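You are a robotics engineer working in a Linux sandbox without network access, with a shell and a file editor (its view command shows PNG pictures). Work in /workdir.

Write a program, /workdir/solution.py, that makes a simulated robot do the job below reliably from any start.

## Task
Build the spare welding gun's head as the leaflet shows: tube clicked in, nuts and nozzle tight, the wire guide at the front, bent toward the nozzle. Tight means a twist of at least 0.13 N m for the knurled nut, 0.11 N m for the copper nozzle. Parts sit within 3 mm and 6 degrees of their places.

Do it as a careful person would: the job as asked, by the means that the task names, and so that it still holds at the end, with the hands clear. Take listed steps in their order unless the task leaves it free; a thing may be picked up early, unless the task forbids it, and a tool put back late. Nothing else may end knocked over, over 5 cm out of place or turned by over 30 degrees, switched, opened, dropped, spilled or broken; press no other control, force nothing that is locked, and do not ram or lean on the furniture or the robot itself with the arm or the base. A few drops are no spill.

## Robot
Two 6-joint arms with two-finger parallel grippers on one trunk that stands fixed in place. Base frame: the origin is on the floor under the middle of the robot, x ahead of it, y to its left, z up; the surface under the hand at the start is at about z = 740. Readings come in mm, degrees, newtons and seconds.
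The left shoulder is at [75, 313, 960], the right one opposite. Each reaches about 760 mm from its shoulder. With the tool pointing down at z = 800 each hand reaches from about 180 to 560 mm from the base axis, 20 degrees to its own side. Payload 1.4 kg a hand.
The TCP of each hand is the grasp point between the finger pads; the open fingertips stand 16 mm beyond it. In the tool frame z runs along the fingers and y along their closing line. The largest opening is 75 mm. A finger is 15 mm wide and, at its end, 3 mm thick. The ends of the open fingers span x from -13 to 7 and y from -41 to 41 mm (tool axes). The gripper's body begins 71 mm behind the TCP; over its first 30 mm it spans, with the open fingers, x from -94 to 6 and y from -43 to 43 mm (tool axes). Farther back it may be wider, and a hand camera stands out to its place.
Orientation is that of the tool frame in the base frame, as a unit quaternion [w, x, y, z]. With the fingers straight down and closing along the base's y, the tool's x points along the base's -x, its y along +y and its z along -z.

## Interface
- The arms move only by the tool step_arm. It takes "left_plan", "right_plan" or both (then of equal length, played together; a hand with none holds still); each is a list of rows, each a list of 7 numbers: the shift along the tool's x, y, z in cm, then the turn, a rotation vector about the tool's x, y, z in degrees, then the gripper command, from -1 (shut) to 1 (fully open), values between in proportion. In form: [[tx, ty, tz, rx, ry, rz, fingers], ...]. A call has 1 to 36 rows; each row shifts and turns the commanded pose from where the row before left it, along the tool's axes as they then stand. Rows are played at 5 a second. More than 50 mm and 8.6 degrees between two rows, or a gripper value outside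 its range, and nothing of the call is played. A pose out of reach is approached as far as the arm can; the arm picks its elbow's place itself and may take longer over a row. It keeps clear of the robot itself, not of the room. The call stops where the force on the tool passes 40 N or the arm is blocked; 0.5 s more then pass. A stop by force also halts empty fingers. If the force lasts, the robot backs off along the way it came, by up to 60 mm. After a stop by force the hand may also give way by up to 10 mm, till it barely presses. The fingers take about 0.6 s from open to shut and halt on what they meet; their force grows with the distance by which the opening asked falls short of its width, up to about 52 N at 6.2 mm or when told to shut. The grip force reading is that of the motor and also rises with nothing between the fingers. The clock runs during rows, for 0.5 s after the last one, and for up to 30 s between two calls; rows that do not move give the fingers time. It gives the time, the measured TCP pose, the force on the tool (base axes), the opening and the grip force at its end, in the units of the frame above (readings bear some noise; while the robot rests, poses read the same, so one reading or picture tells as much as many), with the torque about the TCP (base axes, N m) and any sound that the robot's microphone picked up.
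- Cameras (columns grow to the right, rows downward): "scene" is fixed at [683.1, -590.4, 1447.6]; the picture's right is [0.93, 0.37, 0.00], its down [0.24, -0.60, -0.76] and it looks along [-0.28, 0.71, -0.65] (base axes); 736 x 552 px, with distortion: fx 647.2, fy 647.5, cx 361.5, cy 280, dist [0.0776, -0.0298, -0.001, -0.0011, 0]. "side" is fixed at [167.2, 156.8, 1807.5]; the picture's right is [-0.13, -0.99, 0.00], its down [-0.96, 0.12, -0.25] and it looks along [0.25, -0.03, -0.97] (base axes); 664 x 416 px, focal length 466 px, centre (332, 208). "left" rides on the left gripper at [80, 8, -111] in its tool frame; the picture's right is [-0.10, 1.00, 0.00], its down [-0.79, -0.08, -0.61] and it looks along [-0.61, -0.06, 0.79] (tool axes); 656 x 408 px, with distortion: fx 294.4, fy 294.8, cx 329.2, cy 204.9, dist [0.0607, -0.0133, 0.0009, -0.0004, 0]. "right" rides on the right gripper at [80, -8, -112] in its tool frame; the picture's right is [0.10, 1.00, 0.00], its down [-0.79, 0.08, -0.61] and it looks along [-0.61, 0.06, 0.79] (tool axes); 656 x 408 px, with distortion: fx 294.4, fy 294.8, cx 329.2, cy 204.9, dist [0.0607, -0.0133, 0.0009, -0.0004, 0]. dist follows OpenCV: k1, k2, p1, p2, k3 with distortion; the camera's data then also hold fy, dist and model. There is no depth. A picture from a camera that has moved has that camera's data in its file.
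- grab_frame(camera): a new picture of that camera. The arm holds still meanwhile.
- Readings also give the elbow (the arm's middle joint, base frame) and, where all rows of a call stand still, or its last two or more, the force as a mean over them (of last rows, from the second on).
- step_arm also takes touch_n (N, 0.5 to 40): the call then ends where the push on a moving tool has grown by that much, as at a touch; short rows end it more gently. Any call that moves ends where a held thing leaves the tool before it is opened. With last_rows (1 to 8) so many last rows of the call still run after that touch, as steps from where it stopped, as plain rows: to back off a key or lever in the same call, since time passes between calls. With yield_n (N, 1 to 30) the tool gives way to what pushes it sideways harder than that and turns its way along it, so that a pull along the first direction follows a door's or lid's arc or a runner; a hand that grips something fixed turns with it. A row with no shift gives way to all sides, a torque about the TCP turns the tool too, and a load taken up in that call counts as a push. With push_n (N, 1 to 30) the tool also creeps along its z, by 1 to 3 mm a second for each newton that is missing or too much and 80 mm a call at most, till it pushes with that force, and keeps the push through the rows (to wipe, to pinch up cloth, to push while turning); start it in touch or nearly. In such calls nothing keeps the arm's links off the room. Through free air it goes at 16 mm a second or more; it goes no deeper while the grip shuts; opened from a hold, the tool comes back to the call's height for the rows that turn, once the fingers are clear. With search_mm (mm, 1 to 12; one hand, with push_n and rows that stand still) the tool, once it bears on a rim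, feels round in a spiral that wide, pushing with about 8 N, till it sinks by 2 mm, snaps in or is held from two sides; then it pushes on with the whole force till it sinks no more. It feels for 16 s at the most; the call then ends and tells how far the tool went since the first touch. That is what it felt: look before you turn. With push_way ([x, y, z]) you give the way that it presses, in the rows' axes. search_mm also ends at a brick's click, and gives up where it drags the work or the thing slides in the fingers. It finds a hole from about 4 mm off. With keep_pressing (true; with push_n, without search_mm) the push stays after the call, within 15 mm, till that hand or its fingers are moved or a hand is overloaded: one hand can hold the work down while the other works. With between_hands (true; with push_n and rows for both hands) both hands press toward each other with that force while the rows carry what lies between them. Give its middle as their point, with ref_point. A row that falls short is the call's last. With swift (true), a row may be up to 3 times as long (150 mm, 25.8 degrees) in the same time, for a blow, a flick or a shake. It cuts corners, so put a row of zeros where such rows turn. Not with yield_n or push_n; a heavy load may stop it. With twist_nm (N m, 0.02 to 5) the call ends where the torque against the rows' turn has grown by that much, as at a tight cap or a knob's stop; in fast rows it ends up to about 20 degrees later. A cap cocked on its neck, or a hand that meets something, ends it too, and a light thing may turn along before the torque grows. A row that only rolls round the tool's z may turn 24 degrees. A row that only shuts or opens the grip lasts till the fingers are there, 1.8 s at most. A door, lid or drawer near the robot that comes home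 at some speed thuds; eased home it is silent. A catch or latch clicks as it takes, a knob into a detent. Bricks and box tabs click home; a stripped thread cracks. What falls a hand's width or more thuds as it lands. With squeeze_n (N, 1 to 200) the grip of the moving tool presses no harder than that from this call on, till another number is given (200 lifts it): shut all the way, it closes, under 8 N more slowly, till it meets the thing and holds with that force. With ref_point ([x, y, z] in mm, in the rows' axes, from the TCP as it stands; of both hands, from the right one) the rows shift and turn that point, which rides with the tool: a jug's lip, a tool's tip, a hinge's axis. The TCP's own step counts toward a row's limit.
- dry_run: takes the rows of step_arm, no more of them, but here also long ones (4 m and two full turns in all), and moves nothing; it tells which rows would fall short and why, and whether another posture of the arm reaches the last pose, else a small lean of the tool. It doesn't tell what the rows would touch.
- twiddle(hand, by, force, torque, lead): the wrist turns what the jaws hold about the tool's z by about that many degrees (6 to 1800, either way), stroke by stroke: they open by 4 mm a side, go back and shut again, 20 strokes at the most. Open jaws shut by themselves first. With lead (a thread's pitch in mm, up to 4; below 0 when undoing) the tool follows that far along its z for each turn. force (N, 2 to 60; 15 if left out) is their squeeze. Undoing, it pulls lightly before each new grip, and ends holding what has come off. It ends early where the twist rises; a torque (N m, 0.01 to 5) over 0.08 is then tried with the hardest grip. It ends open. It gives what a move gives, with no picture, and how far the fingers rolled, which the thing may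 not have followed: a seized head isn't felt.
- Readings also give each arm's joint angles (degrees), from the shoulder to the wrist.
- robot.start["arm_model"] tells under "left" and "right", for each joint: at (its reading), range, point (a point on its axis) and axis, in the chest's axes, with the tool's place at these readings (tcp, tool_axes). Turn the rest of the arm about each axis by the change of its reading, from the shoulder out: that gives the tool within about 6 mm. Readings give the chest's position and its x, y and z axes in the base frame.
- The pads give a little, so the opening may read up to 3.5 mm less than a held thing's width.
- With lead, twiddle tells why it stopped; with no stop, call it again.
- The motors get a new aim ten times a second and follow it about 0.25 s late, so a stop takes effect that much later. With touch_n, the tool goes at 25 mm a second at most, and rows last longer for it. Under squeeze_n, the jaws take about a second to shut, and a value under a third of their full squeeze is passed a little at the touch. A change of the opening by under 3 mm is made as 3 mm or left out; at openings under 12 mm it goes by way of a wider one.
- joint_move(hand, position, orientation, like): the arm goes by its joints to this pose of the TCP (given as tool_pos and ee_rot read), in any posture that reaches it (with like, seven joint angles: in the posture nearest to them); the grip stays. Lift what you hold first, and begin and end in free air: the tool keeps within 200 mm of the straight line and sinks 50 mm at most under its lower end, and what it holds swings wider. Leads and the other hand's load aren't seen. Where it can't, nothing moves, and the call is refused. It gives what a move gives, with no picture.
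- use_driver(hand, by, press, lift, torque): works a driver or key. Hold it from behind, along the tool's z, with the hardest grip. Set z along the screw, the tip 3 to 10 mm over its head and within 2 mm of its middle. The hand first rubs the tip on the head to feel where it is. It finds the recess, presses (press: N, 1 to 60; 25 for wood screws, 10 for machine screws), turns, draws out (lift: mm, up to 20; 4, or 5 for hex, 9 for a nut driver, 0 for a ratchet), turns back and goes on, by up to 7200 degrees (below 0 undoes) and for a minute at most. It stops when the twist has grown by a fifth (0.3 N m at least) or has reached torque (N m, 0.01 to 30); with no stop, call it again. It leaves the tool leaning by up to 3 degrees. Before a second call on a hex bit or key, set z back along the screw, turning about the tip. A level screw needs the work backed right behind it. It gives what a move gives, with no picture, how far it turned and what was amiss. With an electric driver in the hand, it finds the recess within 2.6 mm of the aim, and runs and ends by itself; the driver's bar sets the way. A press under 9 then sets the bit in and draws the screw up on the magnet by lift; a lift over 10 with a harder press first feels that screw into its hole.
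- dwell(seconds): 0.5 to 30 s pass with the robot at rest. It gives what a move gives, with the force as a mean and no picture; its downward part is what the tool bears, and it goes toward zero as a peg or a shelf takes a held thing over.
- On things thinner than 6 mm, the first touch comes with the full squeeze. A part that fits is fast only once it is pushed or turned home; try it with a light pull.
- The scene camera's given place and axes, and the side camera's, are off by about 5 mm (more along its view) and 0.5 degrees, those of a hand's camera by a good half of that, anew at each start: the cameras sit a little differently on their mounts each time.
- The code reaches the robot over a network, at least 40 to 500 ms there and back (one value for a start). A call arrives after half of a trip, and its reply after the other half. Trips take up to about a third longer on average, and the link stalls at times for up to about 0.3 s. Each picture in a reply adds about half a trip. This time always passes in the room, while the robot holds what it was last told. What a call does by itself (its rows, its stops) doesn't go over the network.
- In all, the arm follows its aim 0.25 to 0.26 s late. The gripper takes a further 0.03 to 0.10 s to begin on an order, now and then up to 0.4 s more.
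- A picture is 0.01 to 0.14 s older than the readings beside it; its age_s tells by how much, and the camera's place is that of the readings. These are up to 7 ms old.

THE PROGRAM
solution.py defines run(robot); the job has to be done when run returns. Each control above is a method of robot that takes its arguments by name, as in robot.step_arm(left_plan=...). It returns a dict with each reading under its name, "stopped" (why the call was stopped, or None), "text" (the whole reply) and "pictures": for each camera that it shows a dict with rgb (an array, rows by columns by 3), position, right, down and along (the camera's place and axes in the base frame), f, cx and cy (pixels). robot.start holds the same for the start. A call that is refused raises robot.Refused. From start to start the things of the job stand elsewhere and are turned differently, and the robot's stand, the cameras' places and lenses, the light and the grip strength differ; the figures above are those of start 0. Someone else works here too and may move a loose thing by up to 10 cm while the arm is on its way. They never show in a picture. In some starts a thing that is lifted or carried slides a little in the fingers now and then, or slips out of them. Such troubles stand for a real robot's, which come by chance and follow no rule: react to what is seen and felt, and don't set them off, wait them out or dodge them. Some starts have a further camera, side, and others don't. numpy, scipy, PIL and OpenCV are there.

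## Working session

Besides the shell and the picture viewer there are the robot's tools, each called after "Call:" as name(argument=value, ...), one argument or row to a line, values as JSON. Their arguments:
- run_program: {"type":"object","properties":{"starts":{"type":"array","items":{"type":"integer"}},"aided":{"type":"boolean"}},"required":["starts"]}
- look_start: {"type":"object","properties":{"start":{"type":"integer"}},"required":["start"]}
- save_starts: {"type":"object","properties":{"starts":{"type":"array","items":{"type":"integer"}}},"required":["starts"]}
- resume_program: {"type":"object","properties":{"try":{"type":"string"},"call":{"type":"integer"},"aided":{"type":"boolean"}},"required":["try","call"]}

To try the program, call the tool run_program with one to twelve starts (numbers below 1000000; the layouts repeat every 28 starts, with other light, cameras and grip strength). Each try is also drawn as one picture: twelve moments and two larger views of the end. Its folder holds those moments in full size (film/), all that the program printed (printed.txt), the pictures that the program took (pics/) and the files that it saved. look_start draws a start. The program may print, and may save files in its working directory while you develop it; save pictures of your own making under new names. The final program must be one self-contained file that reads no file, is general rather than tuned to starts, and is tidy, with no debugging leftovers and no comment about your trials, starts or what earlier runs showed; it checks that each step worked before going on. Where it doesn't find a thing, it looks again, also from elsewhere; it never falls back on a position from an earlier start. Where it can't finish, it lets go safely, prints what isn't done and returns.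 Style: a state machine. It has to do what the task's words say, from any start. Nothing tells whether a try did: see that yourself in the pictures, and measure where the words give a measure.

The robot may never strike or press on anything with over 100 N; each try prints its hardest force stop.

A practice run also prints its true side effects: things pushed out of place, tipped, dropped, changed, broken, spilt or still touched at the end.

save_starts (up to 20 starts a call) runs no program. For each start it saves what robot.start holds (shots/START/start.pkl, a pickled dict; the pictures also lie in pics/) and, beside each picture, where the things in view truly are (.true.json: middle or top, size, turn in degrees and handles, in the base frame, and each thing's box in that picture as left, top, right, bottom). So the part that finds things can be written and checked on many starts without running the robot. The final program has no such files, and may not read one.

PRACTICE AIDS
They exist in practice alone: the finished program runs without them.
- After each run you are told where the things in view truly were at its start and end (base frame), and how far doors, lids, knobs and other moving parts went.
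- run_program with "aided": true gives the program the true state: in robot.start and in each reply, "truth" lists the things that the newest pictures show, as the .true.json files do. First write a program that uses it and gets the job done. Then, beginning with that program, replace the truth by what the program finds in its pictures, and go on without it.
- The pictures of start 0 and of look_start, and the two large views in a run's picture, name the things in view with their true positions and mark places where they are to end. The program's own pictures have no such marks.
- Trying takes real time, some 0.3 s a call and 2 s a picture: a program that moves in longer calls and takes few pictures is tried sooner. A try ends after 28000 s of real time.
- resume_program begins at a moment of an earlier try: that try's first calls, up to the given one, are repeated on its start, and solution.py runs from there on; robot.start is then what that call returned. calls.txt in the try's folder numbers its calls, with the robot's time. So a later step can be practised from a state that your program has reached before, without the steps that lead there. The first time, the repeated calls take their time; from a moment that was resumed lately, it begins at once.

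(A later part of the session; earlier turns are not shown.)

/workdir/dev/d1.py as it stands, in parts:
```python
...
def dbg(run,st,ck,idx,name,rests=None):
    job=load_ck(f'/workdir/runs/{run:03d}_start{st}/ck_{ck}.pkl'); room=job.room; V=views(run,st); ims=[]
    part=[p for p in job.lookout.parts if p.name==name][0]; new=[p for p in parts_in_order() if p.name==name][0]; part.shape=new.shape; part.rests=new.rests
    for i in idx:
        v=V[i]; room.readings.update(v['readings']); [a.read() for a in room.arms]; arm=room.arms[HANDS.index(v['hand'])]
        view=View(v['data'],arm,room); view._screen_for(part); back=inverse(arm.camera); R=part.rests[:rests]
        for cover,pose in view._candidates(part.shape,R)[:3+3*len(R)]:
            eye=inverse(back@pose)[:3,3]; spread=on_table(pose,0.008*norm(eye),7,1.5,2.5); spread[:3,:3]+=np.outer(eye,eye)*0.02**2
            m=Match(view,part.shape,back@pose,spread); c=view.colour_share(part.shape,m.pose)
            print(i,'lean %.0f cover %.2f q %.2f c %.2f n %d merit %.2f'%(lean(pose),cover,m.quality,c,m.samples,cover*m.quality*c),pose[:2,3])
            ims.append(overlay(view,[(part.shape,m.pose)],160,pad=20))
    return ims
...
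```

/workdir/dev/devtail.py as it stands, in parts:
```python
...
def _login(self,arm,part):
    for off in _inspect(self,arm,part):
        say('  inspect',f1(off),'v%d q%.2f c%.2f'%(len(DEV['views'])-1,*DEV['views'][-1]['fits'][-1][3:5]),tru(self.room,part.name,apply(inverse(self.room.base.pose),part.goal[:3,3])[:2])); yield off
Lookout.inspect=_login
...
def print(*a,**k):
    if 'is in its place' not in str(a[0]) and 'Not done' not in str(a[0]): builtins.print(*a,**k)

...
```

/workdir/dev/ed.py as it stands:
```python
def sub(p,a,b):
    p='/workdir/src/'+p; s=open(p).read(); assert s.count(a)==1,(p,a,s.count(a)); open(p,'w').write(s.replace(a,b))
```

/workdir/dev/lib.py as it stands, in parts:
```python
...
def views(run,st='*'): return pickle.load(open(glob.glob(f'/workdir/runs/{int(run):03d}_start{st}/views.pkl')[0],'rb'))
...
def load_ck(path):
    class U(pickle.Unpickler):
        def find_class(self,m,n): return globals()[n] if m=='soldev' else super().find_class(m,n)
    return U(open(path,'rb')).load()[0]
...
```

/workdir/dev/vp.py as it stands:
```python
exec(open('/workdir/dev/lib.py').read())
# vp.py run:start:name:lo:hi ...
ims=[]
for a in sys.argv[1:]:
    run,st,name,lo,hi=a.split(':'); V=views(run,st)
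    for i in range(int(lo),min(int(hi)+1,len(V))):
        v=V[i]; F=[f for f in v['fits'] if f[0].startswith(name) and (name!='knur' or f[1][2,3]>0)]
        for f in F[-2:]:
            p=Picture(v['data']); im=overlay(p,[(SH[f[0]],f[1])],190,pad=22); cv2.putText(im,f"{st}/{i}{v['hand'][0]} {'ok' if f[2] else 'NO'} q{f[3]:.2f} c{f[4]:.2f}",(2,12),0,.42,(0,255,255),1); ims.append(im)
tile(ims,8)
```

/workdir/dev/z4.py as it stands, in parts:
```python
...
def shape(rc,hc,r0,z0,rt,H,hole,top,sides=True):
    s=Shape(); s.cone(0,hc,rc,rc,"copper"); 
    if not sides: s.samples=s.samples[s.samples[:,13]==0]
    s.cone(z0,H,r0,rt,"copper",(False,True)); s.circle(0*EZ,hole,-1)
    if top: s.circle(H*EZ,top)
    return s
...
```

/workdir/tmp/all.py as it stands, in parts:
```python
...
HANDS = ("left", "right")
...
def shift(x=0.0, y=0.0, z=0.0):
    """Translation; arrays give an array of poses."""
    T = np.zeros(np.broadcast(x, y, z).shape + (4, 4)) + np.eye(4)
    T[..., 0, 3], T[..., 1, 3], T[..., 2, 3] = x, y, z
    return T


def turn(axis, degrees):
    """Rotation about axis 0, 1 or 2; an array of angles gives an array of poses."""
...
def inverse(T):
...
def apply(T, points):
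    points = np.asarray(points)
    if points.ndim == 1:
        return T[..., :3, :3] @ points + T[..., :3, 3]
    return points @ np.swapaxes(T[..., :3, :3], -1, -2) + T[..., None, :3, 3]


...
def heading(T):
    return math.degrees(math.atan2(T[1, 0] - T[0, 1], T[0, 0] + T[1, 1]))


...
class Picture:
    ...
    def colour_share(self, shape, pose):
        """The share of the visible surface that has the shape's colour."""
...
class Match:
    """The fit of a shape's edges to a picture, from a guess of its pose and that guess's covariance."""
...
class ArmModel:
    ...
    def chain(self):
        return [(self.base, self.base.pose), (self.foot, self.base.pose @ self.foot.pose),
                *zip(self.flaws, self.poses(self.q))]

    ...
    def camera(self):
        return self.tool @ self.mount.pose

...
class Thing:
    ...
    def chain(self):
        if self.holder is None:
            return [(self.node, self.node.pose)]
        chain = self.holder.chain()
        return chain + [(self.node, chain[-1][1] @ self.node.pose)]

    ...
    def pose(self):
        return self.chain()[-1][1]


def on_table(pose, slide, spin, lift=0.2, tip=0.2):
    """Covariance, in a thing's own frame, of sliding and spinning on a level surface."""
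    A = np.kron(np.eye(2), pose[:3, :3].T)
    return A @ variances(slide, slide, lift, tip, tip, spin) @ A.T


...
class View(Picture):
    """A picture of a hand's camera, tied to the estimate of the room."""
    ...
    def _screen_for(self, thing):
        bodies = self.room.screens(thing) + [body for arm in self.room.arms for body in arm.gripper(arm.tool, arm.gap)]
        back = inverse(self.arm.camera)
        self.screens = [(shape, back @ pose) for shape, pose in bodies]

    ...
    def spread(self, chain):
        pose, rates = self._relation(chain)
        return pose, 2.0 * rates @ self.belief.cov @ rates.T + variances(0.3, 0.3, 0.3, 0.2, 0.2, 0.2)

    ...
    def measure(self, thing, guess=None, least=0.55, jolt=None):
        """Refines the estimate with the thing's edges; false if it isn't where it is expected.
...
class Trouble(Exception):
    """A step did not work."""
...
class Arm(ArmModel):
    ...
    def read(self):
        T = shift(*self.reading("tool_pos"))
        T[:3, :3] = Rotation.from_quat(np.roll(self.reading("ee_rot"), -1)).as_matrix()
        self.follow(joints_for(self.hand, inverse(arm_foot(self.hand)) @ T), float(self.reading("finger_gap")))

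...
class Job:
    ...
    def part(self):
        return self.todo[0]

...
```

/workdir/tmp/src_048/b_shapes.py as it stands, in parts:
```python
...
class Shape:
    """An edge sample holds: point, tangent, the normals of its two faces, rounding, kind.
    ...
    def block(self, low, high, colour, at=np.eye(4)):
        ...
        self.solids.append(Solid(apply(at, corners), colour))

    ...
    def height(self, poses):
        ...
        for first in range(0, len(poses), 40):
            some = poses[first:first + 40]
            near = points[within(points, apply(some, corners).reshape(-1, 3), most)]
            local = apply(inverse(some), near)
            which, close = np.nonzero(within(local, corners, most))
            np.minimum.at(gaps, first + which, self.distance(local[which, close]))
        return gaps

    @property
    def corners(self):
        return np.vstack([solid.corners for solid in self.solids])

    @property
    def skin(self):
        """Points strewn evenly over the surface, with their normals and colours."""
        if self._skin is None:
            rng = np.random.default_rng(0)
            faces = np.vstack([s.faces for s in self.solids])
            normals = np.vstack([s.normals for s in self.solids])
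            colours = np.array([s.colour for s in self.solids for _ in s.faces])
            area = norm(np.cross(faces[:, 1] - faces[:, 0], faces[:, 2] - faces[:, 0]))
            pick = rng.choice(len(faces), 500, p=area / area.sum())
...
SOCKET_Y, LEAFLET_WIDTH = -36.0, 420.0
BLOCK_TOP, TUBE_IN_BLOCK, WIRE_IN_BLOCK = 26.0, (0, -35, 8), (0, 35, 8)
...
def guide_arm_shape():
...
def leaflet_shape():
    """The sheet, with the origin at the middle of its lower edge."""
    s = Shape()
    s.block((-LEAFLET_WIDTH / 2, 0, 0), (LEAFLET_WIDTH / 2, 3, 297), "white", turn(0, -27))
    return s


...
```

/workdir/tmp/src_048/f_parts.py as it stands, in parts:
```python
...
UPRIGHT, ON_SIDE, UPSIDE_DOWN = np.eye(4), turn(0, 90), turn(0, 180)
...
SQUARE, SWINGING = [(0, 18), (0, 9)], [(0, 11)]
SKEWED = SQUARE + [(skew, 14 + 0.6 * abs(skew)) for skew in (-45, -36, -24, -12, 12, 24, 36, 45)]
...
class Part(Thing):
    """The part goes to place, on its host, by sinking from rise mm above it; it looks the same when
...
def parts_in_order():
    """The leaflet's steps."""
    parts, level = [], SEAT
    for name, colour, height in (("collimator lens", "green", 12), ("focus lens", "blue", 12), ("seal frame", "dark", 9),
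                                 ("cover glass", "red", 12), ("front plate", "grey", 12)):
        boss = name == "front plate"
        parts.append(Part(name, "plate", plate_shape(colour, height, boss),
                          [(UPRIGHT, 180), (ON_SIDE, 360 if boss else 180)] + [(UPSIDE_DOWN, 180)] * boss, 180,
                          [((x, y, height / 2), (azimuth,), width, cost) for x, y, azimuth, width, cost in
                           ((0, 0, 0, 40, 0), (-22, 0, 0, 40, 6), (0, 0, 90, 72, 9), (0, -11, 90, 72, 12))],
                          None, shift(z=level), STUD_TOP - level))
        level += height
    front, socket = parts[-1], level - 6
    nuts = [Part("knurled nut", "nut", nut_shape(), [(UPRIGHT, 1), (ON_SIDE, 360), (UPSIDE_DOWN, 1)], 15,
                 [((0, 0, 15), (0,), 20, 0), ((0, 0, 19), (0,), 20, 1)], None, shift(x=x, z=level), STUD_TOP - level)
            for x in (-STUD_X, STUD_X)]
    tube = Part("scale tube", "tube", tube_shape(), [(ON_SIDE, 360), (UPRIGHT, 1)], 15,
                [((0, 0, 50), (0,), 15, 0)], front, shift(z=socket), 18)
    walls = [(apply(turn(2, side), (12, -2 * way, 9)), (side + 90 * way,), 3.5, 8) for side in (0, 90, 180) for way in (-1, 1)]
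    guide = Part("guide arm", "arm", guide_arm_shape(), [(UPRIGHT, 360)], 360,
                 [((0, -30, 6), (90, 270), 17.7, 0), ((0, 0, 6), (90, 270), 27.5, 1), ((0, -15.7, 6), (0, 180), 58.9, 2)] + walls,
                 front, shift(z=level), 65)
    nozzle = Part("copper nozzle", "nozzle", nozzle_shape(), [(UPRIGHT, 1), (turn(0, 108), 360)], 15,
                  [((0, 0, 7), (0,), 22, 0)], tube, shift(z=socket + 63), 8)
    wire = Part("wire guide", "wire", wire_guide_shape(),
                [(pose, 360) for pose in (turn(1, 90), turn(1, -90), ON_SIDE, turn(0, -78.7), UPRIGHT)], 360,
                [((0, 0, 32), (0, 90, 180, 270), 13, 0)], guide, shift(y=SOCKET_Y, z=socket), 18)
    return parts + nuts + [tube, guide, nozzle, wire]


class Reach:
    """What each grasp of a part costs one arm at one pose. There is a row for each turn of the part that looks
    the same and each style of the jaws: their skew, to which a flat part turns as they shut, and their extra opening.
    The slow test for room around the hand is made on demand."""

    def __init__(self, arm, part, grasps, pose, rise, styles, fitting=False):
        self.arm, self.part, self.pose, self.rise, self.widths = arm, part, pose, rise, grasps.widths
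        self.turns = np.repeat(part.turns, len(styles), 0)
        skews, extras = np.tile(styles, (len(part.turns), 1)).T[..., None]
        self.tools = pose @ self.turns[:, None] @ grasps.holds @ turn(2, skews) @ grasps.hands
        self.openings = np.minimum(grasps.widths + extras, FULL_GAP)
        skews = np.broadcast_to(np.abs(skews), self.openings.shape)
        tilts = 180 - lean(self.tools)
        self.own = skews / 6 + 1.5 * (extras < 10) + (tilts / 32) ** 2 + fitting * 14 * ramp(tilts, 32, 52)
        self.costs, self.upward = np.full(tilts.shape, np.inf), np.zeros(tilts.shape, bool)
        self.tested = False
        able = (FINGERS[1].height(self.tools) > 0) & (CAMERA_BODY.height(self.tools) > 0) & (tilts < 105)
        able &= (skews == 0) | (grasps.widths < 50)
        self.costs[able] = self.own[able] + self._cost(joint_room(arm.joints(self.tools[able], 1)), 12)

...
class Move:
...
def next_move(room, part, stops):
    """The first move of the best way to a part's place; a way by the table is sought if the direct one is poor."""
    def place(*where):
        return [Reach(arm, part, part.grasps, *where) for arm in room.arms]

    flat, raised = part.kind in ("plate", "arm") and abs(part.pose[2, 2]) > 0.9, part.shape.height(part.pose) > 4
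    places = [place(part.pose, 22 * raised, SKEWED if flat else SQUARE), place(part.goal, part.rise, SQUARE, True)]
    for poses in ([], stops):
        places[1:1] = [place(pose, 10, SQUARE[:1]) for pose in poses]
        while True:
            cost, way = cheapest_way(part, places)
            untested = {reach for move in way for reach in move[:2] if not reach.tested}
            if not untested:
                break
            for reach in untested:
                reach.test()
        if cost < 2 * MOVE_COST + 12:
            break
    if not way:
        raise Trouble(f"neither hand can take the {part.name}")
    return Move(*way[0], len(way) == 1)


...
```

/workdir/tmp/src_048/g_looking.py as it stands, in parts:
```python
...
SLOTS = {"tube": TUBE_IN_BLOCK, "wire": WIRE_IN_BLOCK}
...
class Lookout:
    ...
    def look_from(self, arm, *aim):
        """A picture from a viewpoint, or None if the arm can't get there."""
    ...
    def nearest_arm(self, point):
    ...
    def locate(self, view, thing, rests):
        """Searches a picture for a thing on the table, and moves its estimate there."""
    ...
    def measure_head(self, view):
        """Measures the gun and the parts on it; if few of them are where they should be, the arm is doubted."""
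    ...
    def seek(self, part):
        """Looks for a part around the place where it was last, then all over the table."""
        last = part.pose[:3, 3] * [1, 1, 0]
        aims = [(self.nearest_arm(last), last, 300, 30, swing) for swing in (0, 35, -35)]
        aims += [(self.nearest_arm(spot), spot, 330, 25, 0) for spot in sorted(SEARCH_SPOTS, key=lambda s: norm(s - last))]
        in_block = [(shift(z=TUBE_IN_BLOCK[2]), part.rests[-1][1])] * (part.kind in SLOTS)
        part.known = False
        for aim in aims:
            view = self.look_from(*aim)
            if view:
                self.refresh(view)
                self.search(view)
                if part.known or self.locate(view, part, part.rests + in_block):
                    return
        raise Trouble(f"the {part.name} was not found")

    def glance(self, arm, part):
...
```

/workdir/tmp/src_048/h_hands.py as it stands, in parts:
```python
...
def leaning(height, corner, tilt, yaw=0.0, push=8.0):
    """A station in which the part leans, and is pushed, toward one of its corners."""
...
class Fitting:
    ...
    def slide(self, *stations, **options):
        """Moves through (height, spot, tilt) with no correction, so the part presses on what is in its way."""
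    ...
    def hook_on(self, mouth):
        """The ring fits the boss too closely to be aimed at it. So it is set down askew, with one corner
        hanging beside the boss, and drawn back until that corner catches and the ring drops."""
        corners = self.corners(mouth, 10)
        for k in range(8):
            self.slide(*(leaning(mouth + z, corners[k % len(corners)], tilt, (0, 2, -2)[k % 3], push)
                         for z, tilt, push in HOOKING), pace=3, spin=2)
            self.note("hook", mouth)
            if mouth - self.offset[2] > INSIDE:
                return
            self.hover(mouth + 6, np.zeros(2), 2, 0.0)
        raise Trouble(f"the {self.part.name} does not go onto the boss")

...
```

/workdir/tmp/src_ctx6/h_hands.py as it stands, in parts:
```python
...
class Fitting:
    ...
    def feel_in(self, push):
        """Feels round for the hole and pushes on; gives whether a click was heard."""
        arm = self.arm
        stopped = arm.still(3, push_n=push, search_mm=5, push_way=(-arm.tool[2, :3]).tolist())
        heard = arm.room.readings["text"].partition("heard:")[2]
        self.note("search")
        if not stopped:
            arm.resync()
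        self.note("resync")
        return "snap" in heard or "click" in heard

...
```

View /workdir/tmp/a.png

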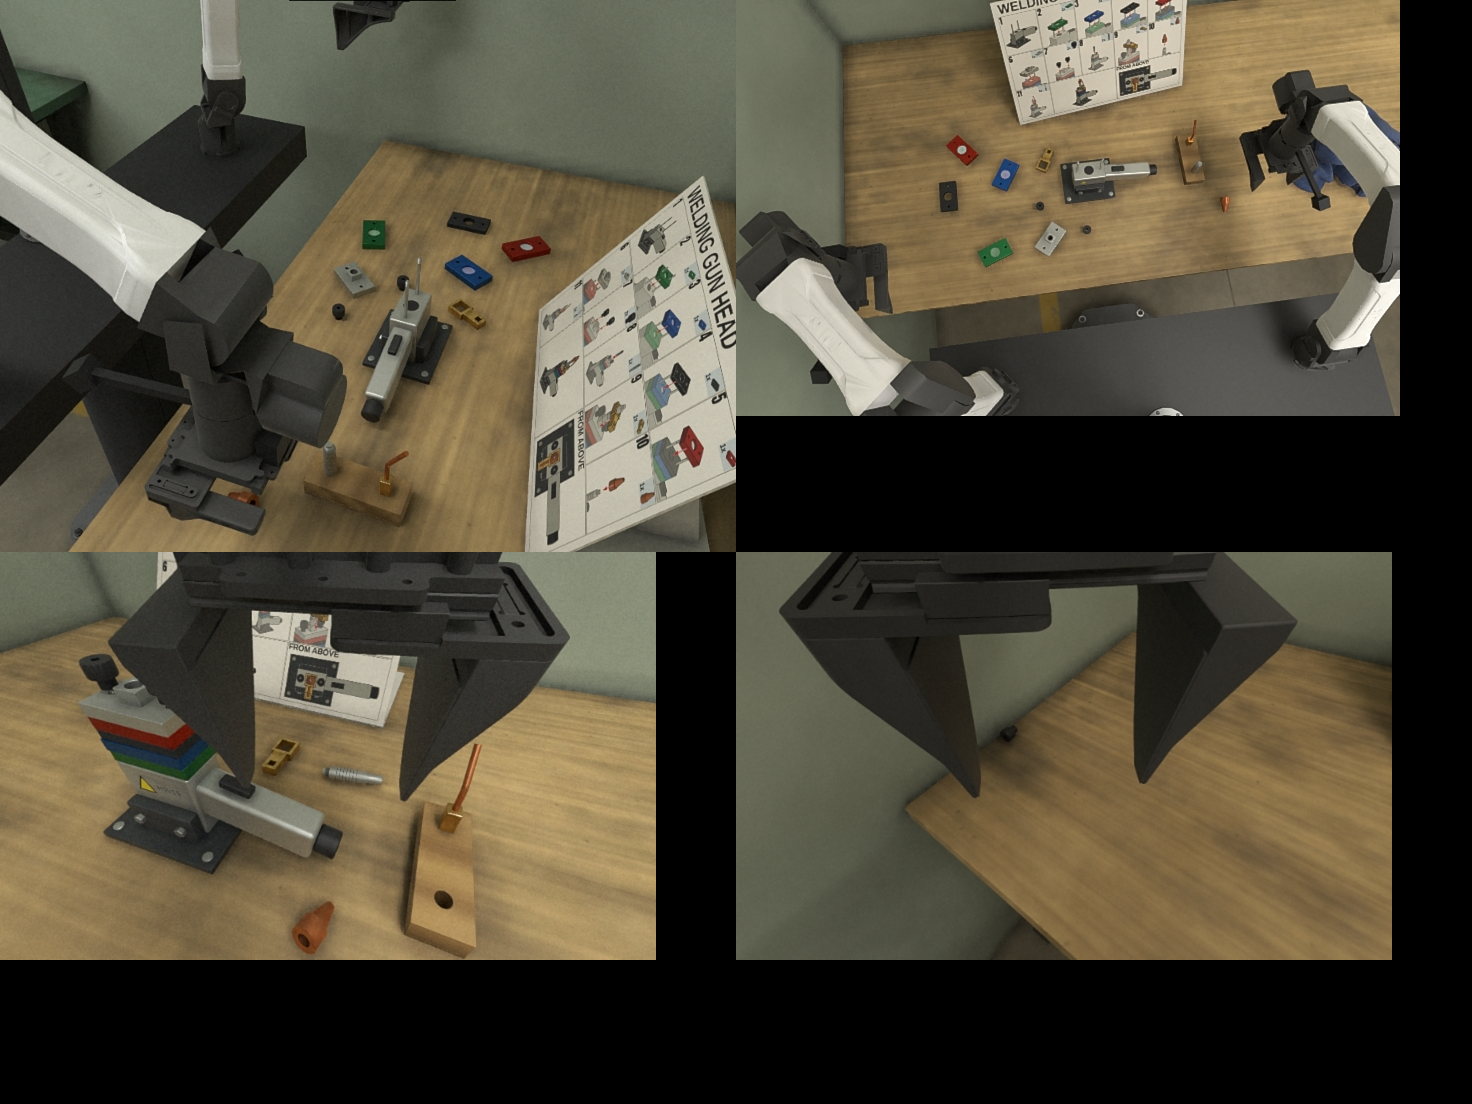

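```bash
cd /workdir/dev; for s in 53 54 67 57 59 51; do echo "== $s"; grep -nE "DROPPED|TROUBLE|APPROACH|^   v|FIND|width|slipped" ../runs/048_start$s/trace.txt | tail -22 | cut -c1-210; done
```

```text
== 53
103:[157] TROUBLE the front plate slipped out of the fingers v44 fron q0.84 c0.91 n167
106:[160] t=301 FIND front plate
108:  left width 40 open 58 tilt 20->20 tcp [-3.6 0.0 21.7] FIT at [2.9 -107.5 -0.2] lean 0
109:[162] t=306 APPROACH front plate
110:   v46 gun q0.87 c0.90 n90; fron q0.87 c0.92 n132; knur q0.86 c0.91 n73
128:  left width 20 open 38 tilt 10->10 tcp [0.2 -0.7 22.2] FIT at [57.5 -175.5 0.1] lean 0
129:[191] t=364 APPROACH knurled nut
130:   v55 knur q0.85 c0.95 n65; knur q0.83 c0.96 n84; scal q0.86 c0.34 n26; copp q0.85 c0.98 n64; wire q0.78 c0.94 n36
153:  left width 20 open 38 tilt 10->10 tcp [-0.3 -1.2 23.3] FIT at [-145.2 -144.2 0.1] lean 0
154:[228] t=438 APPROACH knurled nut
155:   v66 gun q0.87 c0.74 n39; knur q0.84 c0.94 n64; copp q0.87 c0.95 n86
173:  left width 15 open 33 tilt 36->36 tcp [-1.1 -1.1 48.8] FIT at [250.2 -15.4 7.8] lean 0
174:[253] t=495 APPROACH scale tube
175:   v73 scal q0.84 c0.39 n93; guid q0.86 c0.87 n166; wire q0.86 c0.91 n102
180:  [265] DROPPED scale tube at [125.5 2.8 155.3]
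181:[267] TROUBLE the scale tube slipped out of the fingers v74 scal q0.81 c0.28 n94
184:[270] t=529 FIND scale tube
186:[273] TROUBLE neither hand can take the scale tube v75 gun q0.78 c0.90 n174; copp q0.87 c0.97 n62; wire q0.80 c0.87 n124; scal q0.69 c0.88 n124
189:[276] TROUBLE neither hand can take the scale tube v75 gun q0.78 c0.90 n174; copp q0.87 c0.97 n62; wire q0.80 c0.87 n124; scal q0.69 c0.88 n124
192:[279] TROUBLE neither hand can take the scale tube v75 gun q0.78 c0.90 n174; copp q0.87 c0.97 n62; wire q0.80 c0.87 n124; scal q0.69 c0.88 n124
195:[282] TROUBLE neither hand can take the scale tube v75 gun q0.78 c0.90 n174; copp q0.87 c0.97 n62; wire q0.80 c0.87 n124; scal q0.69 c0.88 n124
198:[285] TROUBLE neither hand can take the scale tube v75 gun q0.78 c0.90 n174; copp q0.87 c0.97 n62; wire q0.80 c0.87 n124; scal q0.69 c0.88 n124
== 54
106:[170] t=262 APPROACH knurled nut
107:   v48 gun q0.82 c0.86 n95; knur q0.80 c0.96 n82; knur q0.83 c0.96 n77
112:  [182] DROPPED knurled nut at [11.4 -104.8 118.2]
113:[184] TROUBLE the knurled nut slipped out of the fingers v49 gun q0.84 c0.80 n89; knur q0.75 c0.95 n84
116:[187] t=307 FIND knurled nut
118:  left width 20 open 38 tilt 50->40 tcp [0.0 8.8 32.5] FIT at [6.2 -106.7 9.9] lean 90
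119:[189] t=311 APPROACH knurled nut
120:   v51 gun q0.84 c0.67 n194; focu q0.86 c0.75 n56; coll q0.87 c0.91 n55; cove q0.89 c0.94 n34; seal q0.83 c0.69 n34; fron q0.89 c0.62 n25; knur q0.73 c0.83 n61; knur q0.73 c0.83 n71; guid q0.77 c0.52 n52; c
138:  right width 20 open 38 tilt 24->24 tcp [3.0 1.7 21.8] FIT at [74.0 -118.1 0.1] lean 0
139:[216] t=358 APPROACH knurled nut
140:   v59 gun q0.86 c0.92 n128; knur q0.82 c0.97 n80
158:  right width 15 open 33 tilt 28->28 tcp [1.7 -0.5 49.1] FIT at [249.6 -14.7 7.9] lean 0
159:[243] t=419 APPROACH scale tube
160:   v67 gun q0.89 c0.92 n66; scal q0.74 c0.62 n92; copp q0.82 c0.98 n70; wire q0.85 c0.93 n125
164:  [255] DROPPED scale tube at [154.3 3.8 116.6]
165:[257] TROUBLE the scale tube slipped out of the fingers v68 gun q0.88 c0.90 n63; scal q0.79 c0.54 n92
168:[260] t=445 FIND scale tube
170:[262] TROUBLE neither hand can take the scale tube v69 gun q0.81 c0.92 n166; fron q0.82 c0.95 n103; knur q0.85 c0.98 n82; focu q0.81 c0.76 n56; coll q0.85 c0.78 n42; seal q0.77 c0.73 n33; cove q0.83 c0.83 n
173:[265] TROUBLE neither hand can take the scale tube v69 gun q0.81 c0.92 n166; fron q0.82 c0.95 n103; knur q0.85 c0.98 n82; focu q0.81 c0.76 n56; coll q0.85 c0.78 n42; seal q0.77 c0.73 n33; cove q0.83 c0.83 n
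176:[268] TROUBLE neither hand can take the scale tube v69 gun q0.81 c0.92 n166; fron q0.82 c0.95 n103; knur q0.85 c0.98 n82; focu q0.81 c0.76 n56; coll q0.85 c0.78 n42; seal q0.77 c0.73 n33; cove q0.83 c0.83 n
179:[271] TROUBLE neither hand can take the scale tube v69 gun q0.81 c0.92 n166; fron q0.82 c0.95 n103; knur q0.85 c0.98 n82; focu q0.81 c0.76 n56; coll q0.85 c0.78 n42; seal q0.77 c0.73 n33; cove q0.83 c0.83 n
182:[274] TROUBLE neither hand can take the scale tube v69 gun q0.81 c0.92 n166; fron q0.82 c0.95 n103; knur q0.85 c0.98 n82; focu q0.81 c0.76 n56; coll q0.85 c0.78 n42; seal q0.77 c0.73 n33; cove q0.83 c0.83 n
== 67
126:   v64 gun q0.83 c0.77 n166; fron q0.86 c0.67 n166; knur q0.85 c0.74 n92; knur q0.83 c0.94 n86; scal q0.86 c0.62 n48; guid q0.82 c0.66 n168; wire q0.87 c0.70 n63
145:  left width 20 open 38 tilt 32->32 tcp [-2.6 -9.8 27.5] FIT at [91.6 -128.4 0.1] lean 0
146:[253] t=348 APPROACH knurled nut
147:   v74 gun q0.83 c0.90 n178; coll q0.82 c0.91 n30; knur q0.82 c0.92 n85; knur q0.83 c0.93 n52; guid q0.82 c0.81 n130; copp q0.84 c0.97 n84
168:  left width 20 open 38 tilt 32->32 tcp [-0.0 -10.2 31.5] FIT at [-105.8 -15.7 -0.0] lean 0
169:[286] t=400 APPROACH knurled nut
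170:   v84 gun q0.81 c0.83 n208; coll q0.88 c0.93 n47; cove q0.86 c0.93 n29; fron q0.83 c0.94 n29; knur q0.83 c0.93 n87
187:  right width 15 open 33 tilt 44->44 tcp [1.2 -0.7 48.6] FIT at [250.3 -15.2 8.0] lean 0
188:[309] t=443 APPROACH scale tube
189:   v90 gun q0.74 c0.82 n111; scal q0.77 c0.68 n89; guid q0.81 c0.82 n166; wire q0.85 c0.80 n111
193:  [322] DROPPED scale tube at [219.5 1.0 80.0]
194:[324] TROUBLE the scale tube slipped out of the fingers v91 gun q0.76 c0.76 n81; scal q0.79 c0.69 n80
197:[327] t=473 FIND scale tube
199:  right width 15 open 33 tilt 40->40 tcp [0.0 11.0 38.2] STAGE [200.0 -135.0] at [205.9 -15.1 7.5] lean 90
200:[329] t=476 APPROACH scale tube
201:   v93 scal q0.75 c0.84 n105; wire q0.72 c0.89 n33
209:[353] TROUBLE something is in the way of the right hand v99 scal q0.72 c0.78 n101
212:[356] t=512 FIND scale tube
214:[358] TROUBLE neither hand can take the scale tube v100 gun q0.76 c0.90 n152; fron q0.79 c0.86 n63; knur q0.83 c0.99 n61; coll q0.82 c0.73 n50; focu q0.80 c0.53 n35; cove q0.84 c0.84 n32; seal q0.75 c0.73 n
217:[361] TROUBLE neither hand can take the scale tube v100 gun q0.76 c0.90 n152; fron q0.79 c0.86 n63; knur q0.83 c0.99 n61; coll q0.82 c0.73 n50; focu q0.80 c0.53 n35; cove q0.84 c0.84 n32; seal q0.75 c0.73 n
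220:[364] TROUBLE neither hand can take the scale tube v100 gun q0.76 c0.90 n152; fron q0.79 c0.86 n63; knur q0.83 c0.99 n61; coll q0.82 c0.73 n50; focu q0.80 c0.53 n35; cove q0.84 c0.84 n32; seal q0.75 c0.73 n
223:[367] TROUBLE neither hand can take the scale tube v100 gun q0.76 c0.90 n152; fron q0.79 c0.86 n63; knur q0.83 c0.99 n61; coll q0.82 c0.73 n50; focu q0.80 c0.53 n35; cove q0.84 c0.84 n32; seal q0.75 c0.73 n
== 57
6:  left width 40 open 58 tilt 10->10 tcp [4.7 -0.0 21.4] STAGE [-145.0 -105.0] at [-177.1 -113.2 -0.1] lean 0
7:[26] t=55 APPROACH collimator lens
8:   v12 gun q0.81 c0.91 n69; coll q0.82 c0.84 n133; focu q0.81 c0.58 n154; fron q0.78 c0.82 n194; knur q0.82 c0.79 n87
13:  right width 72 open 75 tilt 40->40 tcp [0.0 10.5 18.6] FIT at [-145.0 -105.0 -0.1] lean 0
14:[43] t=89 APPROACH collimator lens
15:   v15 gun q0.84 c0.73 n126; coll q0.88 c0.87 n137; cove q0.67 c0.42 n109; fron q0.82 c0.89 n183; knur q0.73 c0.97 n85
43:  right width 72 open 75 tilt 44->44 tcp [-0.0 -23.6 18.2] FIT at [56.2 118.3 -0.2] lean 0
44:[91] t=171 APPROACH focus lens
45:   v29 focu q0.89 c0.73 n61
50:  [107] DROPPED focus lens at [54.7 106.6 128.2]
51:[109] TROUBLE the focus lens slipped out of the fingers v31 focu FAIL q0.00 c0.00 n0
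54:[112] t=208 FIND focus lens
57:[114] TROUBLE neither hand can take the focus lens v32 gun FAIL q0.49 c0.81 n192; coll FAIL q0.39 c0.52 n136; gun q0.82 c0.88 n185; coll q0.85 c0.82 n135; seal q0.83 c0.95 n34; cove q0.76 c0.63 n154; fron q0
60:[117] TROUBLE neither hand can take the focus lens v32 gun FAIL q0.49 c0.81 n192; coll FAIL q0.39 c0.52 n136; gun q0.82 c0.88 n185; coll q0.85 c0.82 n135; seal q0.83 c0.95 n34; cove q0.76 c0.63 n154; fron q0
63:[120] TROUBLE neither hand can take the focus lens v32 gun FAIL q0.49 c0.81 n192; coll FAIL q0.39 c0.52 n136; gun q0.82 c0.88 n185; coll q0.85 c0.82 n135; seal q0.83 c0.95 n34; cove q0.76 c0.63 n154; fron q0
66:[123] TROUBLE neither hand can take the focus lens v32 gun FAIL q0.49 c0.81 n192; coll FAIL q0.39 c0.52 n136; gun q0.82 c0.88 n185; coll q0.85 c0.82 n135; seal q0.83 c0.95 n34; cove q0.76 c0.63 n154; fron q0
69:[126] TROUBLE neither hand can take the focus lens v32 gun FAIL q0.49 c0.81 n192; coll FAIL q0.39 c0.52 n136; gun q0.82 c0.88 n185; coll q0.85 c0.82 n135; seal q0.83 c0.95 n34; cove q0.76 c0.63 n154; fron q0
== 59
203:[314] t=502 FIND guide arm
205:  right width 17.7 open 27 tilt 32->32 tcp [-0.0 -39.1 19.2] FIT at [243.7 -53.7 -0.0] lean 0
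206:[326] t=520 APPROACH guide arm
207:[328] TROUBLE the guide arm is not where it was v89 gun q0.85 c0.90 n28; guid FAIL q0.42 c0.72 n144; copp q0.83 c0.96 n92; wire q0.76 c0.84 n111
210:[331] t=532 FIND guide arm
212:  right width 17.7 open 36 tilt 32->32 tcp [-0.0 -40.2 19.2] FIT at [244.1 -52.8 -0.0] lean 0
213:[343] t=550 APPROACH guide arm
214:   v96 gun q0.84 c0.89 n30; guid FAIL q0.45 c0.70 n128; copp q0.83 c0.97 n91; wire q0.75 c0.86 n106
217:[352] TROUBLE the guide arm is not between the fingers v97 guid FAIL q0.48 c0.62 n147
220:[355] t=570 FIND guide arm
222:  right width 27.5 open 49 tilt 30->30 tcp [0.0 6.3 20.9] STAGE [20.0 -135.0] at [269.5 -64.2 0.0] lean 0
223:[365] t=585 APPROACH guide arm
224:[367] TROUBLE the guide arm is not where it was v103 guid FAIL q0.41 c0.37 n101; copp q0.82 c0.98 n91; wire q0.81 c0.83 n55
227:[370] t=610 FIND guide arm
229:  right width 17.7 open 36 tilt 32->32 tcp [-0.0 -40.2 19.2] FIT at [246.4 -45.7 0.0] lean 0
230:[374] t=618 APPROACH guide arm
231:[376] TROUBLE the guide arm is not where it was v106 guid FAIL q0.45 c0.65 n125; copp q0.81 c0.99 n90; wire q0.84 c0.94 n57
234:[379] t=629 FIND guide arm
236:  right width 17.7 open 36 tilt 32->32 tcp [-0.0 -39.1 19.2] FIT at [250.5 -44.5 -0.0] lean 0
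237:[393] t=650 APPROACH guide arm
238:   v114 gun q0.75 c0.90 n58; guid FAIL q0.47 c0.75 n121; copp q0.79 c0.98 n91; wire q0.85 c0.96 n37
242:[404] TROUBLE the guide arm is not between the fingers v116 gun q0.82 c0.99 n33; guid FAIL q0.41 c0.57 n132
== 51
121:   v44 cove q0.88 c0.77 n133; fron q0.75 c0.54 n56; guid q0.82 c0.90 n29
139:  left width 40 open 75 tilt 40->40 tcp [-11.8 0.0 18.6] FIT at [18.2 130.3 -0.4] lean 0
140:[201] t=351 APPROACH front plate
141:   v52 gun q0.87 c0.34 n27; fron q0.83 c0.71 n184
156:  left width 20 open 38 tilt 28->28 tcp [-7.1 1.9 24.7] FIT at [83.5 -156.6 0.3] lean 0
157:[226] t=390 APPROACH knurled nut
158:   v59 knur q0.84 c0.62 n82; scal q0.82 c0.21 n79; copp q0.83 c0.90 n105; wire q0.86 c0.94 n35
162:  [238] DROPPED knurled nut at [60.2 -119.3 93.4]
163:[240] TROUBLE the knurled nut slipped out of the fingers v60 knur q0.81 c0.66 n84
166:[243] t=427 FIND knurled nut
168:  left width 20 open 38 tilt 28->28 tcp [-5.6 -3.2 22.9] FIT at [110.6 -126.5 -0.0] lean 0
169:[246] t=435 APPROACH knurled nut
170:[249] TROUBLE the knurled nut is not where it was v62 gun q0.85 c0.80 n89; knur FAIL q0.29 c0.70 n83; scal q0.82 c0.19 n32; copp q0.71 c0.96 n97
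173:[252] t=464 FIND knurled nut
175:  left width 20 open 38 tilt 28->28 tcp [-5.6 -3.2 22.9] FIT at [111.5 -126.8 -0.0] lean 0
176:[255] t=471 APPROACH knurled nut
177:   v64 gun q0.85 c0.79 n90; knur FAIL q0.26 c0.68 n83; scal q0.89 c0.20 n16; copp q0.71 c0.96 n99
211:[325] TROUBLE the knurled nut does not sit in its place v89 fron q0.85 c0.59 n112; cove q0.86 c0.31 n54; focu q0.85 c0.62 n53; seal q0.84 c0.69 n51; coll q0.84 c0.63 n33; knur FAIL q0.47 c0.84 n77; knur FAI
214:[328] t=594 FIND knurled nut
216:[330] TROUBLE neither hand can take the knurled nut v90 gun q0.78 c0.82 n223; fron q0.77 c0.73 n164; cove q0.81 c0.75 n56; coll q0.82 c0.70 n42; seal q0.78 c0.70 n49; focu q0.85 c0.63 n39; knur q0.88 c0.54 
219:[333] TROUBLE neither hand can take the knurled nut v90 gun q0.78 c0.82 n223; fron q0.77 c0.73 n164; cove q0.81 c0.75 n56; coll q0.82 c0.70 n42; seal q0.78 c0.70 n49; focu q0.85 c0.63 n39; knur q0.88 c0.54 
222:[336] TROUBLE neither hand can take the knurled nut v90 gun q0.78 c0.82 n223; fron q0.77 c0.73 n164; cove q0.81 c0.75 n56; coll q0.82 c0.70 n42; seal q0.78 c0.70 n49; focu q0.85 c0.63 n39; knur q0.88 c0.54 
```

```bash
cd /workdir/dev; sed -n 197,214p ../runs/048_start67/trace.txt | cut -c1-220; python vp.py 48:53:scal:75:75 48:54:scal:69:69 48:67:scal:92:100 48:57:focu:32:32 48:59:guid:88:89
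```

```text
[327] t=473 FIND scale tube
[329] t=476 PLAN scale tube
  right width 15 open 33 tilt 40->40 tcp [0.0 11.0 38.2] STAGE [200.0 -135.0] at [205.9 -15.1 7.5] lean 90
[329] t=476 APPROACH scale tube
   v93 scal q0.75 c0.84 n105; wire q0.72 c0.89 n33
[331] t=489 TAKE scale tube
  [334] glance tool-in-goal [-15.2 1.3 -18.3 -0.1 -0.4 0.1] goal moved [0.0 0.1 -0.1] v94 scal q0.70 c0.77 n101
  [339] glance tool-in-goal [-15.0 1.5 -17.8 0.5 -0.6 -0.4] goal moved [0.1 0.2 -0.2] v95 scal q0.71 c0.78 n100
  [344] glance tool-in-goal [-15.3 1.2 -18.1 -0.5 0.1 0.0] goal moved [0.1 0.2 -0.2] v96 scal q0.71 c0.77 n101
  [346] glance tool-in-goal [-15.1 1.2 -18.1 -0.5 0.1 0.0] goal moved [0.1 0.3 -0.2] v97 scal q0.72 c0.77 n101
  [348] glance tool-in-goal [-15.0 1.4 -18.2 -0.2 -0.5 -0.1] goal moved [0.1 0.3 -0.3] v98 scal q0.71 c0.78 n101
  [350] glance tool-in-goal [-14.9 1.3 -18.4 -0.2 -0.7 -0.0] goal moved [0.1 0.3 -0.3] v99 scal q0.72 c0.78 n101
[353] TROUBLE something is in the way of the right hand v99 scal q0.72 c0.78 n101
[353] t=508 RECOVER scale tube
[356] t=512 PLAN scale tube
[356] t=512 FIND scale tube
[358] t=515 PLAN scale tube
[358] TROUBLE neither hand can take the scale tube v100 gun q0.76 c0.90 n152; fron q0.79 c0.86 n63; knur q0.83 c0.99 n61; coll q0.82 c0.73 n50; focu q0.80 c0.53 n35; cove q0.84 c0.84 n32; seal q0.75 c0.73 n28; guid q0.84
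```

View /workdir/tmp/a.png

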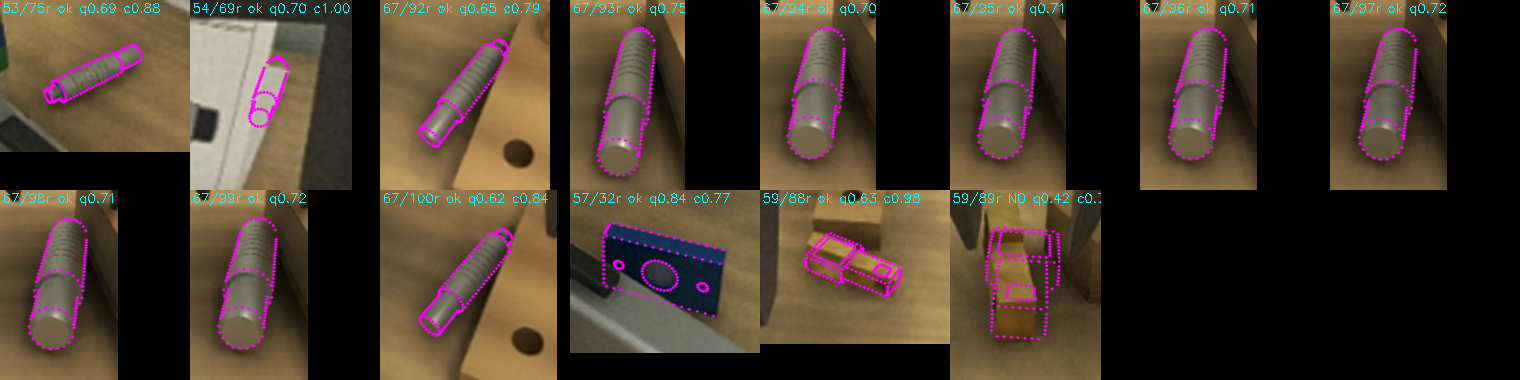

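```bash
cd /workdir/dev; cat > e9.py <<'E'
from ed import sub
sub('b_shapes.py','''    """The sheet, with the origin at the middle of its lower edge."""
    s = Shape()
    s.block((-LEAFLET_WIDTH / 2, 0, 0), (LEAFLET_WIDTH / 2, 3, 297), "white", turn(0, -27))
''','''    """The sheet and its foot, with the origin at the middle of the sheet's lower edge."""
    s = Shape()
    s.block((-LEAFLET_WIDTH / 2, 0, 0), (LEAFLET_WIDTH / 2, 3, 297), "white", turn(0, -27))
    s.block((-LEAFLET_WIDTH / 2, 0, 0), (LEAFLET_WIDTH / 2, 135, 3), "white")
''')
sub('f_parts.py','''    guide = Part("guide arm", "arm", guide_arm_shape(), [(UPRIGHT, 360)], 360,
''','''    guide = Part("guide arm", "arm", guide_arm_shape(),
                 [(UPRIGHT, 360)] + [(turn(1, 90 * side) @ turn(2, 8.9 * side), 360) for side in (-1, 1)], 360,
''')
sub('f_parts.py','''        self.tools = pose @ self.turns[:, None] @ grasps.holds @ turn(2, skews) @ grasps.hands
''','''        holds = pose @ self.turns[:, None] @ grasps.holds
        pivots = shift(*np.moveaxis(holds[..., :3, 3], -1, 0))
        self.tools = pivots @ turn(2, skews) @ inverse(pivots) @ holds @ grasps.hands
''')
sub('f_parts.py','''their skew, to which a flat part turns as they shut''','''their skew, to which a long part turns as they shut''')
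sub('f_parts.py','''    flat, raised = part.kind in ("plate", "arm") and abs(part.pose[2, 2]) > 0.9, part.shape.height(part.pose) > 4
    places = [place(part.pose, 22 * raised, SKEWED if flat else SQUARE), place(part.goal, part.rise, SQUARE, True)]
''','''    upright, raised = abs(part.pose[2, 2]) > 0.9, part.shape.height(part.pose) > 4
    long = part.kind in (("plate", "arm") if upright else ("tube", "wire"))
    places = [place(part.pose, 22 * raised, SKEWED if long else SQUARE), place(part.goal, part.rise, SQUARE, True)]
''')
sub('g_looking.py','''                if part.known or self.locate(view, part, part.rests + in_block):
                    return
        raise Trouble(f"the {part.name} was not found")
''','''                if (part.known or self.locate(view, part, rests)) and self.confirm(part, rests):
                    return
        raise Trouble(f"the {part.name} was not found")

    def confirm(self, part, rests):
        """Finds a part anew from close by, until a look from another side agrees; it may lie on top of something."""
        for k, swing in enumerate((-25, 25, 0, -40)):
            view = self.look_from(self.nearest_arm(part.middle), part.middle, 200, 45, swing)
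            if view:
                self.measure_head(view)
                if k and part.known and view.measure(part, least=0.6, jolt=on_table(part.pose, 8, 6, 8, 6)):
                    return True
                part.known = self.locate(view, part, rests)
        part.known = False
        return False
''')
sub('g_looking.py','''        in_block = [(shift(z=TUBE_IN_BLOCK[2]), part.rests[-1][1])] * (part.kind in SLOTS)
''','''        rests = part.rests + [(shift(z=TUBE_IN_BLOCK[2]), part.rests[-1][1])] * (part.kind in SLOTS)
''')
sub('f_parts.py','''    @property
    def over_head(self):''','''    @property
    def middle(self):
        return apply(self.pose, self.shape.skin[0].mean(0))

    @property
    def over_head(self):''')
sub('h_hands.py','''tilt, (0, 2, -2)[k % 3], push)''','''tilt, yaw, push)''')
sub('h_hands.py','''        for k in range(8):
            self.slide(*(leaning(mouth + z''','''        for k, yaw in enumerate((0, 2, -2, 0, 4, -4, 6, -6)):
            self.slide(*(leaning(mouth + z''')
E
python e9.py; cat > a9.py <<'E'
exec(open('/workdir/dev/lib.py').read())
# block match quality in existing views
for run,st,ck,idx in ((48,67,7,range(86,101)),(48,54,7,range(64,70)),(48,53,7,range(71,76))):
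    job=load_ck(f'/workdir/runs/{run:03d}_start{st}/ck_{ck}.pkl'); room=job.room; V=views(run,st); B=job.lookout.block
    print(st,B.pose[:3,3],heading(B.pose))
    for i in idx:
        v=V[i]; room.readings.update(v['readings']); [a.read() for a in room.arms]; arm=room.arms[HANDS.index(v['hand'])]
        view=View(v['data'],arm,room); job.lookout.measure_head(view); view._screen_for(B); pose,sp=view.spread(B.chain())
        m=Match(view,B.shape,pose,sp+on_table(B.pose,4,3))
        if m.samples>15: P=arm.camera@m.pose; print(i,m.samples,'q%.2f c%.2f'%(m.quality,view.colour_share(B.shape,m.pose)),P[:3,3],'%.1f'%heading(P))
E
python a9.py
```

```text
67 [250.41  19.01  -0.  ] -0.390856531167578
86 116 q0.86 c0.54 [250.22  19.04  -0.32] -0.1
87 116 q0.87 c0.52 [250.76  19.58   0.02] -0.0
88 116 q0.87 c0.51 [250.77  19.32   0.06] -0.1
89 117 q0.83 c0.52 [250.38  19.41   0.39] -0.0
90 113 q0.85 c0.68 [250.84  19.47   0.05] -0.0
91 112 q0.81 c0.62 [249.26  20.03  -0.22] 0.2
92 85 q0.87 c0.97 [249.87  20.03  -0.83] -0.1
93 79 q0.83 c0.90 [250.51  20.75  -0.59] -0.0
94 106 q0.81 c0.78 [250.86  20.6   -0.81] -0.1
95 106 q0.78 c0.74 [251.59  20.88  -1.76] -0.2
96 104 q0.80 c0.78 [252.08  20.99  -2.2 ] -0.2
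97 104 q0.78 c0.75 [252.32  20.95  -2.64] -0.1
98 105 q0.80 c0.75 [252.33  21.02  -2.79] -0.1
99 105 q0.80 c0.77 [252.28  20.9   -2.79] -0.2
100 86 q0.86 c0.94 [250.22  19.84  -1.  ] -0.1
54 [249.85  19.53  -0.  ] -0.05561544968534794
67 71 q0.80 c0.77 [249.38  20.09  -0.17] -0.1
68 71 q0.81 c0.74 [249.44  20.26   0.29] -0.0
69 109 q0.82 c0.98 [249.67  20.86  -1.15] 0.0
53 [250.77  19.3   -0.  ] -0.026158664915567186
73 112 q0.80 c0.62 [251.33  19.56   1.1 ] -0.1
74 111 q0.82 c0.62 [250.36  20.3    0.87] -0.0
75 19 q0.85 c1.00 [250.12  20.74  -0.04] -0.1
```

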